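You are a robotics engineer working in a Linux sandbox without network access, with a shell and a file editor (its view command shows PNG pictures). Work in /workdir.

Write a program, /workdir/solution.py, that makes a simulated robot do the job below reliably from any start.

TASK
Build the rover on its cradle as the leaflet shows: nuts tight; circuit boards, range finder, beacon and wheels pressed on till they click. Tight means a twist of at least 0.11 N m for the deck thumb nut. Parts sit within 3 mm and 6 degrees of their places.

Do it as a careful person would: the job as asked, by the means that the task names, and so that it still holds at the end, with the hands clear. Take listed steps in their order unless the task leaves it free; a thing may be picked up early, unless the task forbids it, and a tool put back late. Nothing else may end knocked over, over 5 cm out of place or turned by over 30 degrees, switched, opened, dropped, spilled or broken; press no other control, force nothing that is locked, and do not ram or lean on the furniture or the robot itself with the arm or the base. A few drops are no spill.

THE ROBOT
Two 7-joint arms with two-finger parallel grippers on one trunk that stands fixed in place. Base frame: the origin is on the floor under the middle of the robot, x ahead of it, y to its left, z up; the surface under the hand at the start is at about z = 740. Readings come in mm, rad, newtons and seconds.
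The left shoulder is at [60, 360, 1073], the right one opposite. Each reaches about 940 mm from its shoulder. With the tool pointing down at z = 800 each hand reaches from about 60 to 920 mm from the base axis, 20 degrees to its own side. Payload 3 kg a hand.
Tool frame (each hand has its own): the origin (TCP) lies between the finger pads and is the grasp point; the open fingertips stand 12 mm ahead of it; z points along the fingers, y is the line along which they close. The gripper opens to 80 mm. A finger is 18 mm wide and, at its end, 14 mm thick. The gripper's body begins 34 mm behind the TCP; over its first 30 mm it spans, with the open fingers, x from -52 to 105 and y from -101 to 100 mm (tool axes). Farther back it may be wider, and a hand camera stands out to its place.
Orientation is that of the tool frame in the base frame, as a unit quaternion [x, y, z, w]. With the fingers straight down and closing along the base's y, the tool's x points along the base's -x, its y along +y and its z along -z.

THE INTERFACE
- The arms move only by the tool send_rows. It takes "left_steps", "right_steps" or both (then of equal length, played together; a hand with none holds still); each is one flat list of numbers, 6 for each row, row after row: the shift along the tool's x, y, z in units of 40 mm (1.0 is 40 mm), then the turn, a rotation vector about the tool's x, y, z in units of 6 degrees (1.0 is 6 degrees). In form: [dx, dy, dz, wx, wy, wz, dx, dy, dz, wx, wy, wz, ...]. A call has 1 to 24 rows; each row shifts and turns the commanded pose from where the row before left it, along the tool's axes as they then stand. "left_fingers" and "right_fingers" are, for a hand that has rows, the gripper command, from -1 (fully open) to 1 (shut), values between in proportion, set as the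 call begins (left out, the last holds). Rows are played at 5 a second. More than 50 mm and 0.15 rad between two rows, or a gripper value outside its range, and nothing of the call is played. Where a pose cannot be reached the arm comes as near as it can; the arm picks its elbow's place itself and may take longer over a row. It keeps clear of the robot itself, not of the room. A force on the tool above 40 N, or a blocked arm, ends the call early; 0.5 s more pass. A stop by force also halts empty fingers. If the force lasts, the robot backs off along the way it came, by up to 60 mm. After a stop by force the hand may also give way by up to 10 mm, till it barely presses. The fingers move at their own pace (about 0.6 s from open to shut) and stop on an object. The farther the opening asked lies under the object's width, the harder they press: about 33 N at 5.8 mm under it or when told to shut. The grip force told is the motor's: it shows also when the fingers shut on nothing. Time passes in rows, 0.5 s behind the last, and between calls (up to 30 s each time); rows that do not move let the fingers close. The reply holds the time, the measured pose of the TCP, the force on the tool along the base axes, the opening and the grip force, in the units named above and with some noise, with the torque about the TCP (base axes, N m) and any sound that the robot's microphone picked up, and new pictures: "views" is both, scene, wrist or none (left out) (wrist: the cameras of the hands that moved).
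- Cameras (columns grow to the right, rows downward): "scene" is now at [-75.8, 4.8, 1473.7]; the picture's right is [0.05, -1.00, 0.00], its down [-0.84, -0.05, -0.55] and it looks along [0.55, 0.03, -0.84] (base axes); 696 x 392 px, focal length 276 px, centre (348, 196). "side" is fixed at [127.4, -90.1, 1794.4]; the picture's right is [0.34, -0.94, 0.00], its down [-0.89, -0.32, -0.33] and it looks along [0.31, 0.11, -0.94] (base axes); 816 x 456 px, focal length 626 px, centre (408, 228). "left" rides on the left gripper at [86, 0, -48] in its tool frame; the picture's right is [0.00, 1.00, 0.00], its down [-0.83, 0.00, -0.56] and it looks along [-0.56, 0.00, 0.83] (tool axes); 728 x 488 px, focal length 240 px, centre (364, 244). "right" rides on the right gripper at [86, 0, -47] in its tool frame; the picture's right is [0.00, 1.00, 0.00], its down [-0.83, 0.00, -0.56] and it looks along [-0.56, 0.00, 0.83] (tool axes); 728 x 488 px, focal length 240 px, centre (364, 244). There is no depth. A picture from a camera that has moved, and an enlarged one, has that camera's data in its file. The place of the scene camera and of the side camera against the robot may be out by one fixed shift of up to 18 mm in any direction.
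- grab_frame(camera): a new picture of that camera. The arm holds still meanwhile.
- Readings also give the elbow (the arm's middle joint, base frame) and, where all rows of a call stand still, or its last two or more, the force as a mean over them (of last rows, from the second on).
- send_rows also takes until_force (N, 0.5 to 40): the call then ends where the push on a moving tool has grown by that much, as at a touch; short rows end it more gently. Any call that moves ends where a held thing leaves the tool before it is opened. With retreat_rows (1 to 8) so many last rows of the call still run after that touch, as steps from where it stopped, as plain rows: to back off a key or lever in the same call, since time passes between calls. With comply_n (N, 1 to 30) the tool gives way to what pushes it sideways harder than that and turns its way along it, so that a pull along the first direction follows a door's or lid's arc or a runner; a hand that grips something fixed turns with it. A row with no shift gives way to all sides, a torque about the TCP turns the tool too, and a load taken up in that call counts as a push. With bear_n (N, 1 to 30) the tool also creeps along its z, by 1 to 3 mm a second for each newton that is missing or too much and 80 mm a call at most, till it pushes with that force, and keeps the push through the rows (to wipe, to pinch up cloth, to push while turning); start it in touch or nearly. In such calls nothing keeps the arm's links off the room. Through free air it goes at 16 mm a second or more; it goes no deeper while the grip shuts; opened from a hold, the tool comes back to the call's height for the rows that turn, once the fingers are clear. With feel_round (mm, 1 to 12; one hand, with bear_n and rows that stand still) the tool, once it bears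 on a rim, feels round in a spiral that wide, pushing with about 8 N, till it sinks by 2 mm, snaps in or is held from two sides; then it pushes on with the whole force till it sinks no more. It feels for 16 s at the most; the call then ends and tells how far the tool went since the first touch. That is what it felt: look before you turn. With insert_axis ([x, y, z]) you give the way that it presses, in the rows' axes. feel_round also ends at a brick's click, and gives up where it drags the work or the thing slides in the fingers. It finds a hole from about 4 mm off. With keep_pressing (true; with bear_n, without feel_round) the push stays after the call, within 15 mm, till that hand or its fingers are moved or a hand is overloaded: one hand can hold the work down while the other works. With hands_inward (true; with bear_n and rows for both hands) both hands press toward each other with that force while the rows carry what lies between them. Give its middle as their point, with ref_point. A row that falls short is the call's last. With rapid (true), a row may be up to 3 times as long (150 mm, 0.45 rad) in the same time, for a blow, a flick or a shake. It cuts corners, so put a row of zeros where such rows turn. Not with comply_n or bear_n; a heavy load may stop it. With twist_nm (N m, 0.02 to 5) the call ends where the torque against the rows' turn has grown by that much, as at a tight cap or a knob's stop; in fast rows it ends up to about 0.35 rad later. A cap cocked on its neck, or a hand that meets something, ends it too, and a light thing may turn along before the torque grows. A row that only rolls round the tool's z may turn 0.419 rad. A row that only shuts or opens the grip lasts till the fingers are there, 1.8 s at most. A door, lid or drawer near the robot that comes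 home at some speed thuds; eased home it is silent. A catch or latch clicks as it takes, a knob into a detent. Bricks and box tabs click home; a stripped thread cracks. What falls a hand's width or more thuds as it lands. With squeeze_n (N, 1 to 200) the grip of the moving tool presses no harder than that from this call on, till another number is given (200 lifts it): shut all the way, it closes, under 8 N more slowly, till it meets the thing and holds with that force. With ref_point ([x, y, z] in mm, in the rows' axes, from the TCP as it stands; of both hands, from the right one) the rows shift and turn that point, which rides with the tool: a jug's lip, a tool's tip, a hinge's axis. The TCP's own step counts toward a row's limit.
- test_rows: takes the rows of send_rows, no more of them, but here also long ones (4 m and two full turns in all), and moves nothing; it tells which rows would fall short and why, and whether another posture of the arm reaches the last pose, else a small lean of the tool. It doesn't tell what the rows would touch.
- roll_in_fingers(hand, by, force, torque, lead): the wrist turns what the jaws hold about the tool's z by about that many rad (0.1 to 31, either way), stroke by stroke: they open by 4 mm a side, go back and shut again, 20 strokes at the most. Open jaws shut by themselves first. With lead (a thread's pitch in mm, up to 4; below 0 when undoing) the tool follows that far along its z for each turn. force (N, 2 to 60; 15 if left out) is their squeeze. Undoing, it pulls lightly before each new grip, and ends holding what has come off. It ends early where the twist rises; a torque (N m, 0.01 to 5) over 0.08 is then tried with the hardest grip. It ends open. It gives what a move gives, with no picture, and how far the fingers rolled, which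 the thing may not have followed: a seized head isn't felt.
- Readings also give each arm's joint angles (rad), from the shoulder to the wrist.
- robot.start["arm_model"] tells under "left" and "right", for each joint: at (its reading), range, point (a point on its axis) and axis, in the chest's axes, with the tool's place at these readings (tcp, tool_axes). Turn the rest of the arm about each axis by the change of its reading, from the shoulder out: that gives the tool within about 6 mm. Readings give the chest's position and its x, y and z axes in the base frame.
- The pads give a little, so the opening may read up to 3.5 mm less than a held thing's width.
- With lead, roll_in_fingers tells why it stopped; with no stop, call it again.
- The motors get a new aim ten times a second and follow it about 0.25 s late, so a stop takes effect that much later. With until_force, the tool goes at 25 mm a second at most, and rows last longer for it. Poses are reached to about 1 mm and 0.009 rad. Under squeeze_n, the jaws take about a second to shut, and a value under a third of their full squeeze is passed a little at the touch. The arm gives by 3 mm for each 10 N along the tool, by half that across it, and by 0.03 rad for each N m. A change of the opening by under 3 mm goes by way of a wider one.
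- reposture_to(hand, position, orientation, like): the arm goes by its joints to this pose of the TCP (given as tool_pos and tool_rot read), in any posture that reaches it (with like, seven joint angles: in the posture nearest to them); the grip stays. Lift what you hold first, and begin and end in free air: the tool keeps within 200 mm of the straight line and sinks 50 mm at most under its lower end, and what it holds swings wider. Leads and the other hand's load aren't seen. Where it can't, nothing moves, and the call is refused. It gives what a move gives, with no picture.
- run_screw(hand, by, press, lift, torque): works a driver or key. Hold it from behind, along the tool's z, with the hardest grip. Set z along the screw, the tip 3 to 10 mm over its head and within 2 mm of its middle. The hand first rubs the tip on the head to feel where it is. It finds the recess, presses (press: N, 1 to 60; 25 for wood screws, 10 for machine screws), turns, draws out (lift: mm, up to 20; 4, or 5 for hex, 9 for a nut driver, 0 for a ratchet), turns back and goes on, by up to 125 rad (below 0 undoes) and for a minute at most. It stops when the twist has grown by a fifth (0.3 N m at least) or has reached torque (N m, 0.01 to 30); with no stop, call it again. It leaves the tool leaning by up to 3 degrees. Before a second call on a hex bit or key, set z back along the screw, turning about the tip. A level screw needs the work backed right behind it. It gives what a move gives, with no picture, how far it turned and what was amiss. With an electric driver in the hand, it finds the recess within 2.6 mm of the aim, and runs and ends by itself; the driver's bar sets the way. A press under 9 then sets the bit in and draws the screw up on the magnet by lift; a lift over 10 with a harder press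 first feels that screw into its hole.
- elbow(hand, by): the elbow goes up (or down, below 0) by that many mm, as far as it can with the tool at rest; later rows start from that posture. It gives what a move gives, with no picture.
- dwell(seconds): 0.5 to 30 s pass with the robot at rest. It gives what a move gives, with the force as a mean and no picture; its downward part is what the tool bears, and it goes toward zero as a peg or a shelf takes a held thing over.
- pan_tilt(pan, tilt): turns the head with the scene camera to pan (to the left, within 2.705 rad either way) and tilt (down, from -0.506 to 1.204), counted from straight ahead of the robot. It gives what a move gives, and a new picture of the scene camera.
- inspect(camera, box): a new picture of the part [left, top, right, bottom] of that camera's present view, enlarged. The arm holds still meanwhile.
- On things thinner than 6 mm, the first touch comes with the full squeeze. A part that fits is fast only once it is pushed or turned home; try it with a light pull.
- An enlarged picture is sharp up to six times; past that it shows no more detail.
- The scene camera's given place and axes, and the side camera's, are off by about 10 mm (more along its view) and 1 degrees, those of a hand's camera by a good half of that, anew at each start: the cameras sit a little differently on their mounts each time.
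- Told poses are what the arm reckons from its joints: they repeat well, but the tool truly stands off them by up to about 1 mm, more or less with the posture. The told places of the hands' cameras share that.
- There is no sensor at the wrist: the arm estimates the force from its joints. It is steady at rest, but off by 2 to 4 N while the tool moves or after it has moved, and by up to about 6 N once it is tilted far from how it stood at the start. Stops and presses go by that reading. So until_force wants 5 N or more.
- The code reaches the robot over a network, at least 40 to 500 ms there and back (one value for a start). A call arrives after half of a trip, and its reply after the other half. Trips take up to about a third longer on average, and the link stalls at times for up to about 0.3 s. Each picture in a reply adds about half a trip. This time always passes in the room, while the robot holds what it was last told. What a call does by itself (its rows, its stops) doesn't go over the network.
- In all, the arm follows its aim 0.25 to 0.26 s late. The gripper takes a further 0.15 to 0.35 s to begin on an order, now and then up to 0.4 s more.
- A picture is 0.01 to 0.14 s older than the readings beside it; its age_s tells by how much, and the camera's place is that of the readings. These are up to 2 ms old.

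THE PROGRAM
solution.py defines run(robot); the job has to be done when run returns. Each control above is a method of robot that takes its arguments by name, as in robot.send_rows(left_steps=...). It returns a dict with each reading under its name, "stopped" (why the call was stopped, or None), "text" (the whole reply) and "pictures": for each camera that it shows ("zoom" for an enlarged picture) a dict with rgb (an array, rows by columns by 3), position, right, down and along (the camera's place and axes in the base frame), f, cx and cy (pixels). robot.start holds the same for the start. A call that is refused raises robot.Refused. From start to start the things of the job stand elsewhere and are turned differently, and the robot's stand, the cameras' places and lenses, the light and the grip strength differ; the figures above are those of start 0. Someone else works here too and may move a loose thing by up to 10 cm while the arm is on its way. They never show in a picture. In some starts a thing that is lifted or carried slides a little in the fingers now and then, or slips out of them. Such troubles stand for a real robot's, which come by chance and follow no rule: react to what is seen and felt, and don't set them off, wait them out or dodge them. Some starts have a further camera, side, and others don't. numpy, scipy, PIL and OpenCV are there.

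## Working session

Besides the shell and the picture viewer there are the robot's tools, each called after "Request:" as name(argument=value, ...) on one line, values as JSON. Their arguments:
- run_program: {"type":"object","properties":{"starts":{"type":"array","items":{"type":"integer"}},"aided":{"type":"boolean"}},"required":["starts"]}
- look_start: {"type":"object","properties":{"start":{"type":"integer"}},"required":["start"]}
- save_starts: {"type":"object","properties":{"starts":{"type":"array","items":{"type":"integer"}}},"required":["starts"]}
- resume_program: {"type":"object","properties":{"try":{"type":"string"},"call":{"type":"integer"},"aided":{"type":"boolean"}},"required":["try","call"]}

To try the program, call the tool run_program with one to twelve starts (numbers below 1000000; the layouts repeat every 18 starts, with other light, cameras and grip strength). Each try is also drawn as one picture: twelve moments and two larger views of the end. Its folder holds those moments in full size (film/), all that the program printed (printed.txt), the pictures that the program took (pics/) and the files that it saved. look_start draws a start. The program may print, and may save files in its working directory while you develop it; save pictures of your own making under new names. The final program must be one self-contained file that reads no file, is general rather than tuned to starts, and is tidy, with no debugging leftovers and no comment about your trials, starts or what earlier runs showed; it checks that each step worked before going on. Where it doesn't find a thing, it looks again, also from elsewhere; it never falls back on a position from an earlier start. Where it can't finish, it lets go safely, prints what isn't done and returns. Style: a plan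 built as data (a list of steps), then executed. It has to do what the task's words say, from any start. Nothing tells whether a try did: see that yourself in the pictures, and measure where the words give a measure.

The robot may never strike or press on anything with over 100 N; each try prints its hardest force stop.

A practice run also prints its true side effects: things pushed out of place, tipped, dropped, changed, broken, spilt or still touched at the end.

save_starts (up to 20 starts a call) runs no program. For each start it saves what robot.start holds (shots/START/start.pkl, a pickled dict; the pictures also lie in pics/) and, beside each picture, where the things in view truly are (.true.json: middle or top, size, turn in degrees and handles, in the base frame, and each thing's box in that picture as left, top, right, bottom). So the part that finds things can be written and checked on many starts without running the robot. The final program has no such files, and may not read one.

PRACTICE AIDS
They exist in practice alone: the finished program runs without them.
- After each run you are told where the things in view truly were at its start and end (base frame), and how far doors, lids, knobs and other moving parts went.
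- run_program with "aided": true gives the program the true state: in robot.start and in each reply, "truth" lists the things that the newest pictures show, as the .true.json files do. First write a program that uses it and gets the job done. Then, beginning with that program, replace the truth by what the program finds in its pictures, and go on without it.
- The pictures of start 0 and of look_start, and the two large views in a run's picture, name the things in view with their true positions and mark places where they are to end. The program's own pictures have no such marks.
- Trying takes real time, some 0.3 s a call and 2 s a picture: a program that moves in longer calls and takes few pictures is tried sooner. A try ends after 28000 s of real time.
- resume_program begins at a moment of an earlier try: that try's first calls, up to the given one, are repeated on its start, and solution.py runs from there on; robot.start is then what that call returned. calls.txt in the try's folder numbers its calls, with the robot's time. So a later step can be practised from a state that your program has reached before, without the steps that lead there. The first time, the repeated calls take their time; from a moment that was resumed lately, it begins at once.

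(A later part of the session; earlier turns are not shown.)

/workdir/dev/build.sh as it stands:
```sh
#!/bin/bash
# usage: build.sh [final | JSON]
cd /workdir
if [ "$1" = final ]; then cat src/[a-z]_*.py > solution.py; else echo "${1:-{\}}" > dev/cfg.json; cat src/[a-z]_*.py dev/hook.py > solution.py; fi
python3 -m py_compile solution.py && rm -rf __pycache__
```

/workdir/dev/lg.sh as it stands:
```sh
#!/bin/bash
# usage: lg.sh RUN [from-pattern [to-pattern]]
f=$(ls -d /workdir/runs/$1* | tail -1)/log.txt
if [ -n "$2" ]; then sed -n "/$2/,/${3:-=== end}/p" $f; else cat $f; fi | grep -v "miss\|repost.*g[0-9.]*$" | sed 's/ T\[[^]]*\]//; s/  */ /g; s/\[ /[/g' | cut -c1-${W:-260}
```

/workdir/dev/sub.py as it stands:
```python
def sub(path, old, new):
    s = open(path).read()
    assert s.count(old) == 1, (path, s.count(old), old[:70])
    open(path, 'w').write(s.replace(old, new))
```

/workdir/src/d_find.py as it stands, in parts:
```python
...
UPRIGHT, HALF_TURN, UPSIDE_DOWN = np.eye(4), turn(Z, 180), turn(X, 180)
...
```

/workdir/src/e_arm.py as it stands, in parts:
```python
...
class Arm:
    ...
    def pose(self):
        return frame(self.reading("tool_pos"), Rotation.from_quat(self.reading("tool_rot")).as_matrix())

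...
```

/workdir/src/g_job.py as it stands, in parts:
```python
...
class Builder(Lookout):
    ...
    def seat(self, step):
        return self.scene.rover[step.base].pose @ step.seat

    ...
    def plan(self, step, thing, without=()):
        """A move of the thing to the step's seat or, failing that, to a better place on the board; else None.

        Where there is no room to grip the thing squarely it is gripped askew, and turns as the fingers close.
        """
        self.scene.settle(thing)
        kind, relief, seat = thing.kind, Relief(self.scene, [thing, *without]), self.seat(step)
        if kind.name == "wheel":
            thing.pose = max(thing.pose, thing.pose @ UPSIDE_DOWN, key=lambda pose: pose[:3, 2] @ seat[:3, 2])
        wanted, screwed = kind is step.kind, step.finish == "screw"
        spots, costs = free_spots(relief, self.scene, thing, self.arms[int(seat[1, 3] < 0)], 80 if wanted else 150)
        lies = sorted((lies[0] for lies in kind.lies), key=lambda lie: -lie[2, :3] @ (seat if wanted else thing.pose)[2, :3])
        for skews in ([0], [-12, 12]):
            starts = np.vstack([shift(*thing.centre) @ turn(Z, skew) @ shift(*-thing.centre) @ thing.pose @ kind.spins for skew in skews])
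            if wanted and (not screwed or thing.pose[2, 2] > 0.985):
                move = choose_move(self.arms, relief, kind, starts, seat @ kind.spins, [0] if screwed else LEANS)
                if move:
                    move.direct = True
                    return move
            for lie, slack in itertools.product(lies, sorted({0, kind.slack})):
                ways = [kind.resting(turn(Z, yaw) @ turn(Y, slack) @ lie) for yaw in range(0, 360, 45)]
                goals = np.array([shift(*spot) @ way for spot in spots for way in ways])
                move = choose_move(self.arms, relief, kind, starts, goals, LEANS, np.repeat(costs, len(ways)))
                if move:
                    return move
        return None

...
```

Request:
run_program(starts=[112,113,114,117])

```text
start 112: the program ran to its end; ended at 388 s after 229 calls; force stops 0; side effects: none; picture: runs/017_start112/film.png
truly, at the start (base frame, mm): gear motor middle [481.0, 6.0, 759.0], turned 83.0 degrees; gear motor middle [482.0, -305.0, 759.0], turned 96.0 degrees; battery pack middle [592.0, -455.0, 757.0], turned -19.0 degrees; deck spacer middle [312.0, -12.0, 751.0], turned 93.0 degrees; deck spacer middle [356.0, 7.0, 759.0], turned -85.0 degrees; deck spacer middle [319.0, -209.0, 751.0], turned 112.0 degrees; deck spacer middle [483.0, -44.0, 759.0], turned -62.0 degrees; rover deck middle [615.0, 146.0, 761.0], turned 96.0 degrees; deck thumb nut middle [407.0, -257.0, 754.0], turned 39.0 degrees; deck thumb nut middle [451.0, -578.0, 746.0], turned 168.0 degrees; deck thumb nut middle [609.0, -243.0, 754.0], turned -158.0 degrees; deck thumb nut middle [550.0, -230.0, 754.0], turned -21.0 degrees; rover controller middle [340.0, -396.0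, 757.0], turned -22.0 degrees; motor shield middle [457.0, -508.0, 753.0], turned 160.0 degrees; range finder middle [402.0, -56.0, 769.0], turned -175.0 degrees; rover beacon middle [347.0, 46.0, 765.0], turned 98.0 degrees
truly, at the end (base frame, mm): gear motor middle [558.0, -102.0, 787.0], turned 90.0 degrees; gear motor middle [556.0, -196.0, 787.0], turned 89.0 degrees; battery pack middle [588.0, -455.0, 757.0], turned -19.0 degrees; deck spacer middle [451.0, -189.0, 787.0], turned 63.0 degrees; deck spacer middle [451.0, -109.0, 787.0], turned -107.0 degrees; deck spacer middle [603.0, -190.0, 787.0], turned 95.0 degrees; deck spacer middle [604.0, -110.0, 787.0], turned -80.0 degrees; rover deck middle [527.0, -149.0, 805.0], turned -91.0 degrees; deck thumb nut middle [404.0, -256.0, 754.0], turned 39.0 degrees; deck thumb nut middle [451.0, -578.0, 746.0], turned 168.0 degrees; deck thumb nut middle [606.0, -243.0, 754.0], turned -159.0 degrees; deck thumb nut middle [547.0, -230.0, 754.0], turned -21.0 degrees; rover controller middle [336.0, -395.0, 757.0], turned -23.0 degrees; motor shield middle [454.0, -507.0, 753.0], turned 162.0 degrees; range finder middle [399.0, -55.0, 769.0], turned -175.0 degrees; rover beacon middle [345.0, 47.0, 765.0], turned 98.0 degrees

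start 113: the program ran to its end; ended at 341 s after 221 calls; force stops 0; side effects: none; picture: runs/017_start113/film.png
truly, at the start (base frame, mm): gear motor middle [531.0, 6.0, 759.0], turned 77.0 degrees; gear motor middle [531.0, -306.0, 759.0], turned 103.0 degrees; battery pack middle [719.0, -442.0, 754.0], turned 84.0 degrees; deck spacer middle [373.0, 129.0, 751.0], turned -26.0 degrees; deck spacer middle [417.0, -16.0, 759.0], turned -30.0 degrees; deck spacer middle [517.0, 127.0, 759.0], turned -98.0 degrees; deck spacer middle [542.0, 232.0, 751.0], turned 127.0 degrees; rover deck middle [628.0, 146.0, 764.0], turned -91.0 degrees; deck thumb nut middle [411.0, -257.0, 754.0], turned -18.0 degrees; deck thumb nut middle [511.0, -424.0, 754.0], turned 155.0 degrees; deck thumb nut middle [569.0, -511.0, 746.0], turned -38.0 degrees; deck thumb nut middle [394.0, -437.0, 754.0], turned -172.0 degrees; rover controller middle [544.0, -607.0, 749.0], turned 25.0 degrees; motor shield middle [575.0, -381.0, 757.0], turned 4.0 degrees; range finder middle [450.0, 242.0, 761.0], turned 14.0 degrees; rover beacon middle [657.0, -339.0, 765.0], turned -42.0 degrees
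truly, at the end (base frame, mm): gear motor middle [610.0, -103.0, 787.0], turned 91.0 degrees; gear motor middle [612.0, -196.0, 787.0], turned 90.0 degrees; battery pack middle [720.0, -443.0, 754.0], turned 84.0 degrees; deck spacer middle [504.0, -111.0, 787.0], turned -46.0 degrees; deck spacer middle [657.0, -109.0, 787.0], turned -46.0 degrees; deck spacer middle [657.0, -190.0, 787.0], turned -137.0 degrees; deck spacer middle [505.0, -191.0, 787.0], turned 85.0 degrees; rover deck middle [581.0, -150.0, 805.0], turned -90.0 degrees; deck thumb nut middle [411.0, -257.0, 754.0], turned -18.0 degrees; deck thumb nut middle [511.0, -424.0, 754.0], turned 155.0 degrees; deck thumb nut middle [569.0, -511.0, 746.0], turned -38.0 degrees; deck thumb nut middle [394.0, -437.0, 754.0], turned -172.0 degrees; rover controller middle [544.0, -607.0, 749.0], turned 25.0 degrees; motor shield middle [576.0, -381.0, 757.0], turned 4.0 degrees; range finder middle [450.0, 242.0, 761.0], turned 14.0 degrees; rover beacon middle [657.0, -339.0, 765.0], turned -42.0 degrees

start 114: the program ran to its end; ended at 451 s after 259 calls; force stops 0; side effects: none; picture: runs/017_start114/film.png
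truly, at the start (base frame, mm): gear motor middle [531.0, 106.0, 759.0], turned 83.0 degrees; gear motor middle [532.0, -205.0, 759.0], turned 98.0 degrees; battery pack middle [715.0, -372.0, 754.0], turned 88.0 degrees; deck spacer middle [599.0, 350.0, 751.0], turned 77.0 degrees; deck spacer middle [349.0, 177.0, 751.0], turned -27.0 degrees; deck spacer middle [346.0, 103.0, 751.0], turned -83.0 degrees; deck spacer middle [569.0, -166.0, 759.0], turned 60.0 degrees; rover deck middle [590.0, 212.0, 764.0], turned -90.0 degrees; deck thumb nut middle [515.0, 40.0, 754.0], turned -28.0 degrees; deck thumb nut middle [542.0, -262.0, 754.0], turned 83.0 degrees; deck thumb nut middle [462.0, -261.0, 754.0], turned -80.0 degrees; deck thumb nut middle [640.0, -312.0, 754.0], turned 114.0 degrees; rover controller middle [604.0, -469.0, 749.0], turned -134.0 degrees; motor shield middle [443.0, -453.0, 749.0], turned -156.0 degrees; range finder middle [387.0, 69.0, 769.0], turned 68.0 degrees; rover beacon middle [428.0, 138.0, 765.0], turned -20.0 degrees
truly, at the end (base frame, mm): gear motor middle [611.0, -3.0, 787.0], turned 90.0 degrees; gear motor middle [612.0, -96.0, 787.0], turned 90.0 degrees; battery pack middle [716.0, -372.0, 754.0], turned 89.0 degrees; deck spacer middle [505.0, -10.0, 787.0], turned 42.0 degrees; deck spacer middle [657.0, -89.0, 787.0], turned -26.0 degrees; deck spacer middle [657.0, -9.0, 787.0], turned -106.0 degrees; deck spacer middle [505.0, -90.0, 787.0], turned 74.0 degrees; rover deck middle [581.0, -50.0, 805.0], turned -90.0 degrees; deck thumb nut middle [516.0, 40.0, 754.0], turned -28.0 degrees; deck thumb nut middle [543.0, -262.0, 754.0], turned 83.0 degrees; deck thumb nut middle [463.0, -261.0, 754.0], turned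 -80.0 degrees; deck thumb nut middle [641.0, -312.0, 754.0], turned 114.0 degrees; rover controller middle [604.0, -469.0, 749.0], turned -134.0 degrees; motor shield middle [443.0, -453.0, 749.0], turned -156.0 degrees; range finder middle [388.0, 68.0, 769.0], turned 68.0 degrees; rover beacon middle [429.0, 138.0, 765.0], turned -20.0 degrees

start 117: the program ran to its end; ended at 757 s after 366 calls; force stops 0; side effects: none; picture: runs/017_start117/film.png
truly, at the start (base frame, mm): gear motor middle [531.0, 106.0, 759.0], turned 86.0 degrees; gear motor middle [532.0, -205.0, 759.0], turned 94.0 degrees; battery pack middle [619.0, -285.0, 757.0], turned 127.0 degrees; deck spacer middle [692.0, 87.0, 759.0], turned -97.0 degrees; deck spacer middle [621.0, 65.0, 759.0], turned -162.0 degrees; deck spacer middle [578.0, 323.0, 751.0], turned -10.0 degrees; deck spacer middle [421.0, 74.0, 759.0], turned -105.0 degrees; rover deck middle [590.0, 212.0, 764.0], turned -90.0 degrees; deck thumb nut middle [447.0, -87.0, 754.0], turned -49.0 degrees; deck thumb nut middle [495.0, -360.0, 754.0], turned -158.0 degrees; deck thumb nut middle [750.0, -297.0, 746.0], turned -116.0 degrees; deck thumb nut middle [428.0, -164.0, 754.0], turned 91.0 degrees; rover controller middle [425.0, -421.0, 754.0], turned 28.0 degrees; motor shield middle [387.0, -280.0, 757.0], turned -59.0 degrees; range finder middle [572.0, 46.0, 769.0], turned -95.0 degrees; rover beacon middle [471.0, 92.0, 765.0], turned 96.0 degrees
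truly, at the end (base frame, mm): gear motor middle [612.0, -1.0, 787.0], turned 91.0 degrees; gear motor middle [613.0, -90.0, 795.0], turned -89.0 degrees; battery pack middle [621.0, -284.0, 757.0], turned 127.0 degrees; deck spacer middle [659.0, -87.0, 787.0], turned -114.0 degrees; deck spacer middle [657.0, -8.0, 787.0], turned 129.0 degrees; deck spacer middle [506.0, -89.0, 787.0], turned -52.0 degrees; deck spacer middle [506.0, -10.0, 787.0], turned -132.0 degrees; rover deck middle [582.0, -48.0, 809.0], turned -90.0 degrees; deck thumb nut middle [449.0, -86.0, 754.0], turned -50.0 degrees; deck thumb nut middle [497.0, -359.0, 754.0], turned -158.0 degrees; deck thumb nut middle [750.0, -297.0, 746.0], turned -116.0 degrees; deck thumb nut middle [430.0, -163.0, 754.0], turned 90.0 degrees; rover controller middle [426.0, -420.0, 754.0], turned 27.0 degrees; motor shield middle [388.0, -279.0, 757.0], turned -59.0 degrees; range finder middle [574.0, 47.0, 769.0], turned -95.0 degrees; rover beacon middle [473.0, 93.0, 765.0], turned 96.0 degrees
252 the part does not go in; 264 no grip is within reach; 267 no grip is within reach; 284 no grip is within reach; 286 no grip is within reach; 288 no grip is within reach; 304 no grip is within reach; 306 no grip is within reach; 309 no grip is within reach; 325 no grip is within reach; 327 no grip is within reach; 329 no grip is within reach; 345 no grip is within reach; 347 no grip is within reach; 349 no grip is within reach; 365 no grip is within reach; Not done (no grip is within reach): right wheel
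```

```bash
cd /workdir; for s in 113 112 114 117; do echo "#### $s"; W=400 dev/lg.sh 017_start$s "=== left wheel" | grep "until_force\|bear_n\|short\|FORCED\|TROUBLE\|plan \|^===" | sed 's/.insert_axis.: [^]]*], //; s/KEY.*//; s/the force on the tool changed by as much as was asked/F/; s/ g[0-9.]* / /; s/q=\[.*//; s/the \(left\|right\) tool went since the first touch/went/; s/(left hand)//; s/(right hand)//; s/send_r//' | grep -v " [lr] 1 {'until_force': 8}" | head -34 | cut -c1-220; done
```

```text
#### 113
=== left wheel after call 167 real 531s cpu 56s
 plan right wheel direct=True c=0.4 w=59 take [640.75 4.01 779.67] [-180. 0.1 -90.1] leave [631.33 -81.46 789.34] [-179.9 0.6 -89.9] 
 plan right wheel direct=True c=0.4 w=59 take [640.68 -295.23 779.68] [-180. -0.4 -89.9] leave [631.33 -81.46 789.34] [-179.9 0.6 -89.9] 
 plan right wheel direct=True c=0.1 w=59 take [640.8 3.44 779.66] [-180. -0. -90.] leave [631.33 -81.46 789.34] [-179.9 0.6 -89.9] 
#182 279s  l 8 {'until_force': 6} -> [479.4, 150.0, 760.2] F[-0.7, -1.5, 1.1] w25.3 STOP<row 8 : F>
#183 280s  l 5 {'bear_n': 20, 'keep_pressing': True} -> [479.5, 149.9, 760.2] F[-5.9, 0.3, 19.8] w25.3 g0.0
#189 288s  r 8 {'until_force': 8} -> [630.5, -83.7, 790.2] F[-0.9, 4.1, 1.0] w58.8 heard: snap 
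=== right wheel after call 193 real 639s cpu 60s
 plan right wheel direct=True c=0.2 w=59 take [640.69 -303.23 779.58] [180. -0.4 -89.9] leave [631.99 -218.73 789. ] [179.8 -0.5 -89.6] 
 plan right wheel direct=True c=0.1 w=59 take [640.82 -304.83 779.52] [180. -0.1 -89.9] leave [631.99 -218.73 789. ] [179.8 -0.5 -89.6] 
#207 318s  l 9 {'until_force': 6} -> [604.4, 149.1, 760.5] F[-0.5, 0.0, 0.1] w25.3 STOP<row 8 : F>
#208 320s  l 5 {'bear_n': 20, 'keep_pressing': True} -> [604.5, 148.8, 760.3] F[-7.1, -0.8, 21.3] w25.6 g0.8
#214 328s  r 8 {'until_force': 8} -> [631.6, -218.9, 788.7] F[-1.6, -6.2, 3.0] w58.9 heard: snap 
=== end real 755s cpu 65s
#### 112
=== left wheel after call 173 real 670s cpu 53s
 plan right wheel direct=True c=0.4 w=59 take [590.49 3.84 778.63] [180. 0.1 -89.9] leave [579.2 -81.48 789.61] [-179.5 0.5 -90.8] 
 plan right wheel direct=True c=0.4 w=59 take [590.49 -294.85 781.91] [-180. 0. -90.] leave [579.2 -81.48 789.61] [-179.5 0.5 -90.8] 
 plan right wheel direct=True c=0.1 w=59 take [587.33 5.18 778.62] [-180. 0.1 -90.2] leave [579.2 -81.48 789.61] [-179.5 0.5 -90.8] 
#188 320s  l 9 {'until_force': 6} -> [430.9, 152.5, 760.2] F[0.2, 1.3, -1.6] w25.3 STOP<row 8 : F>
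#189 321s  l 5 {'bear_n': 20, 'keep_pressing': True} -> [430.9, 152.1, 760.1] F[-5.6, 5.5, 20.4] w25.1 g0.1
 FORCED OFFSET [0, 1.8, 0]
#196 329s  r 8 {'until_force': 8} -> [577.6, -76.1, 788.7] F[3.8, 0.7, 1.0] w58.9 STOP<row 7 : F>
#197 332s  r 5 {'bear_n': 16, 'feel_round': 3} -> [577.9, -82.7, 790.0] F[4.5, 2.3, 0.0] w58.9 went: [0.5, -6.3, 0.9] heard: snap STOP<row 5 : it sank and bears again, or is held from two sides> 
=== right wheel after call 201 real 800s cpu 57s
 plan right wheel direct=True c=0.2 w=59 take [590.49 -302.85 781.91] [-180. 0. -90.] leave [576.15 -216.87 788.65] [-179.7 -0.4 -91.1] 
 plan right wheel direct=True c=0.1 w=59 take [587.5 -303.34 778.68] [180. -0. -90.3] leave [576.15 -216.87 788.65] [-179.7 -0.4 -91.1] 
#215 364s  l 9 {'until_force': 6} -> [556.7, 151.5, 760.2] F[0.4, 0.4, 0.0] w25.3 STOP<row 8 : F>
#216 366s  l 5 {'bear_n': 20, 'keep_pressing': True} -> [556.8, 151.4, 760.2] F[-6.0, 3.6, 18.8] w25.3 g0.6
 FORCED OFFSET [0, 1.8, 0]
#223 375s  r 7 {'until_force': 8} -> [576.7, -217.2, 789.0] F[3.4, -5.1, 0.7] w58.7 heard: snap 
=== end real 910s cpu 60s
#### 114
=== left wheel after call 203 real 735s cpu 87s
 plan left wheel direct=True c=0.2 w=59 take [639.22 104.13 783.06] [180. 0.7 89.9] leave [630.76 18.68 789.12] [-179.8 -0.7 89.8] 
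 plan right wheel direct=True c=0.4 w=59 take [640.53 -195.42 780.02] [180. 0.5 -89.8] leave [630.76 18.68 789.12] [179.8 0.7 -90.2] 
 plan left wheel direct=True c=0.1 w=59 take [640.89 104.97 779.91] [180. -0. 89.9] leave [630.76 18.68 789.12] [-179.8 -0.7 89.8] 
#217 380s  r 8 {'until_force': 6} -> [630.5, -350.1, 760.2] F[0.0, -0.2, 0.8] w24.4 STOP<row 8 : F>
#218 381s  r 5 {'bear_n': 20, 'keep_pressing': True} -> [630.8, -350.2, 760.1] F[-7.6, -0.7, 18.8] w25.1 g1.5
 FORCED OFFSET [0, -1.5, -2.0]
#225 391s  l 8 {'until_force': 8} -> [630.1, 26.5, 792.5] F[-0.4, -0.2, 0.3] w58.7 STOP<row 7 : F>
#226 398s  l 5 {'bear_n': 16, 'feel_round': 3} -> [631.7, 18.0, 790.3] F[0.5, 0.6, -0.4] w58.7 went: [1.4, -8.2, -2.0] heard: snap STOP<row 5 : it sank and bears again, or is held from two sides> 
=== right wheel after call 230 real 873s cpu 92s
 plan right wheel direct=True c=0.3 w=59 take [640.56 -203.42 779.96] [180. 0.5 -89.8] leave [631.12 -117.97 788.79] [179.7 0.7 -89.5] 
 plan right wheel direct=True c=0.1 w=59 take [641.62 -204.65 779.93] [-180. 0.1 -90. ] leave [631.12 -117.97 788.79] [179.7 0.7 -89.5] 
#245 428s  l 9 {'until_force': 6} -> [603.6, 169.7, 760.4] F[-1.4, -1.0, -0.3] w24.6 STOP<row 8 : F>
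#246 430s  l 5 {'bear_n': 20, 'keep_pressing': True} -> [603.7, 169.6, 760.3] F[-9.7, 2.1, 20.4] w24.4 g0.1
 FORCED OFFSET [0, -1.5, -2.0]
#253 439s  r 8 {'until_force': 8} -> [632.3, -118.9, 789.2] F[-1.8, -7.7, 0.8] w58.7 heard: snap 
=== end real 999s cpu 95s
#### 117
=== left wheel after call 172 real 627s cpu 55s
 plan left wheel direct=True c=0.2 w=59 take [640.22 103.92 784.05] [180. 1.4 89.9] leave [630.62 18.71 788.43] [179.8 -0.2 90.6] 
 plan right wheel direct=True c=0.4 w=59 take [640.75 -196.19 779.17] [180. -0.5 -89.9] leave [630.62 18.71 788.43] [-179.8 0.2 -89.4] 
 plan left wheel direct=True c=0.5 w=59 take [640.94 105.35 779.15] [180. 0.3 90.2] leave [630.62 18.71 788.43] [179.8 -0.2 90.6] 
#186 346s  r 8 {'until_force': 6} -> [631.4, -349.8, 760.3] F[0.4, -0.5, 0.9] w24.8 STOP<row 7 : F>
#187 348s  r 5 {'bear_n': 20, 'keep_pressing': True} -> [631.8, -349.8, 760.2] F[-5.8, -1.3, 20.7] w25.4 g1.7
 FORCED OFFSET [0, 3.2, 0]
#194 358s  l 8 {'until_force': 8} -> [634.3, 26.1, 789.3] F[1.5, 1.6, 0.1] w59.0 STOP<row 6 : F>
#195 366s  l 5 {'bear_n': 16, 'feel_round': 3} -> [632.0, 17.7, 789.1] F[1.2, 1.5, 0.9] w59.0 went: [-2.6, -8.2, -0.1] heard: snap STOP<row 5 : it sank and bears again, or is held from two sides> 
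=== right wheel after call 199 real 804s cpu 59s
 plan right wheel direct=True c=0.1 w=59 take [640.76 -204.19 779.58] [180. -0.5 -89.9] leave [632.55 -117.78 789.28] [-179.7 -0.5 -88.8] 
 plan right wheel direct=True c=0.1 w=59 take [641.75 -204.41 779.49] [180. -0. -89.7] leave [632.55 -117.78 789.28] [-179.7 -0.5 -88.8] 
#214 402s  l 9 {'until_force': 6} -> [602.8, 250.0, 760.0] F[1.2, -0.3, 1.1] w25.0 STOP<row 9 : F>
#215 404s  l 5 {'bear_n': 20, 'keep_pressing': True} -> [602.9, 249.9, 759.9] F[-6.5, -0.6, 22.2] w24.8 g0.1
 FORCED OFFSET [0, 3.2, 0]
#222 414s  r 8 {'until_force': 8} -> [628.8, -125.2, 790.5] F[0.3, -1.1, -1.2] w58.8 STOP<row 6 : F>
#223 428s  r 5 {'bear_n': 16, 'feel_round': 3} -> [626.1, -114.5, 792.3] F[0.5, 1.2, 0.8] w58.8 went: [-2.4, 10.6, 2.6] STOP<row 5 : it sank and bears again, or is held from two sides>
 short -3.75 off [-1.84 -0.01 3.04] [-0.1 0.2 0.6]
#224 431s  r 7 {'until_force': 25} -> [626.9, -114.5, 792.5] F[-2.2, -11.6, 2.2] w58.8 g25.0
 short -3.73 off [-1.04 0. 3.24] [-0.4 0.3 0.6]
#231 443s  r 8 {'until_force': 8} -> [631.5, -119.2, 795.0] F[-0.5, -1.1, 0.7] w58.8 g24.9
#232 461s  r 5 {'bear_n': 16, 'feel_round': 3} -> [635.1, -113.1, 796.4] F[-1.5, -7.9, 1.9] w59.0 went: [3.3, 1.2, 1.3]
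 short -8.81 off [3.53 0.1 1.63] [-0.4 -0.4 0.1]
#233 463s  r 7 {'until_force': 25} -> [634.8, -112.9, 796.1] F[-4.4, -19.6, 4.0] w59.0 g25.1
 short -9.01 off [3.24 0.11 1.33] [-0.7 -0.1 0.1]
#240 475s  r 8 {'until_force': 8} -> [636.0, -121.2, 792.5] F[-0.9, -0.5, 1.0] w59.0 STOP<row 7 : F>
#241 480s  r 5 {'bear_n': 16, 'feel_round': 3} -> [634.3, -113.4, 794.7] F[1.1, -0.9, 0.7] w59.0 went: [-1.7, 7.1, 2.3] STOP<row 5 : it sank and bears again, or is held from two sides>
 short -2.36 off [-0.41 0.05 2.46] [-0.9 0.2 -1.5]
#242 482s  r 7 {'until_force': 25} -> [634.8, -113.2, 794.6] F[-1.6, -12.4, 3.3] w59.0 g24.7
 short -2.54 off [0.1 0.07 2.36] [-0.9 0.3 -1.5]
#249 495s  r 8 {'until_force': 8} -> [635.4, -115.9, 793.1] F[-0.5, -0.7, 0.6] w59.0 g25.0
#250 512s  r 5 {'bear_n': 16, 'feel_round': 3} -> [636.8, -113.7, 790.0] F[3.3, -6.7, 1.6] w59.0 went: [1.3, 0.5, -2.4]
 short -4.31 off [1.62 0.02 -2.07] [-0.2 0.8 -0.3]
#251 515s  r 7 {'until_force': 25} -> [636.5, -113.5, 790.0] F[-0.4, -19.9, 3.4] w59.0 g25.0
```

View /workdir/runs/017_start113/film.png

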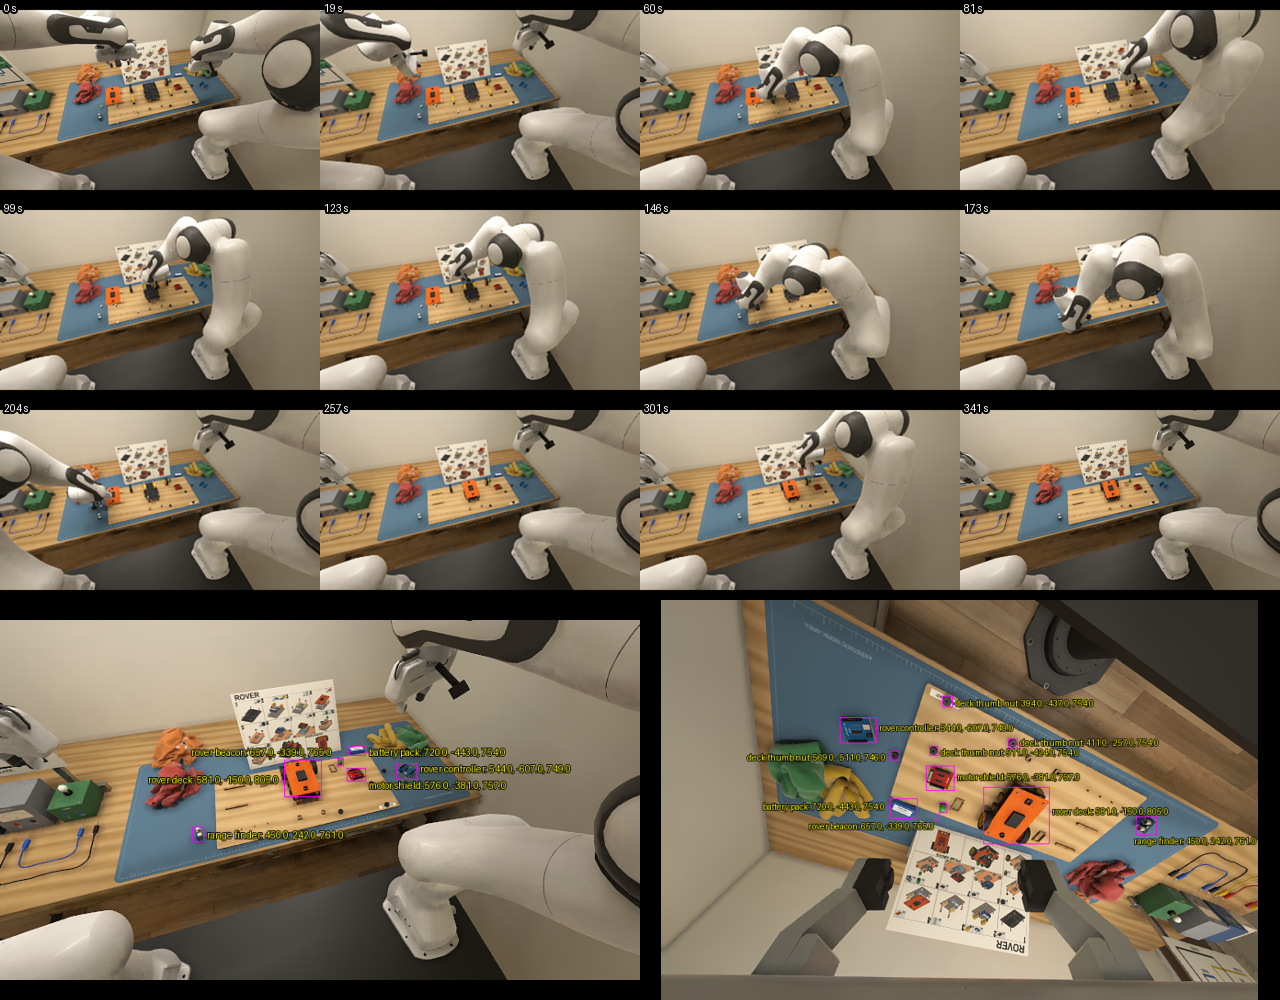

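```bash
cd /workdir && python3 - <<'EOF'
exec(open('dev/sub.py').read())
sub('src/g_job.py', '''            thing.pose = max(thing.pose, thing.pose @ UPSIDE_DOWN, key=lambda pose: pose[:3, 2] @ seat[:3, 2])
''', '''            outward = thing.centre - self.scene.bench[:3, 3]
            thing.pose = max(thing.pose, thing.pose @ UPSIDE_DOWN, key=lambda pose: pose[:3, 2] @ outward)
''')
EOF
dev/build.sh '{}'
```

```text
(no output)
```

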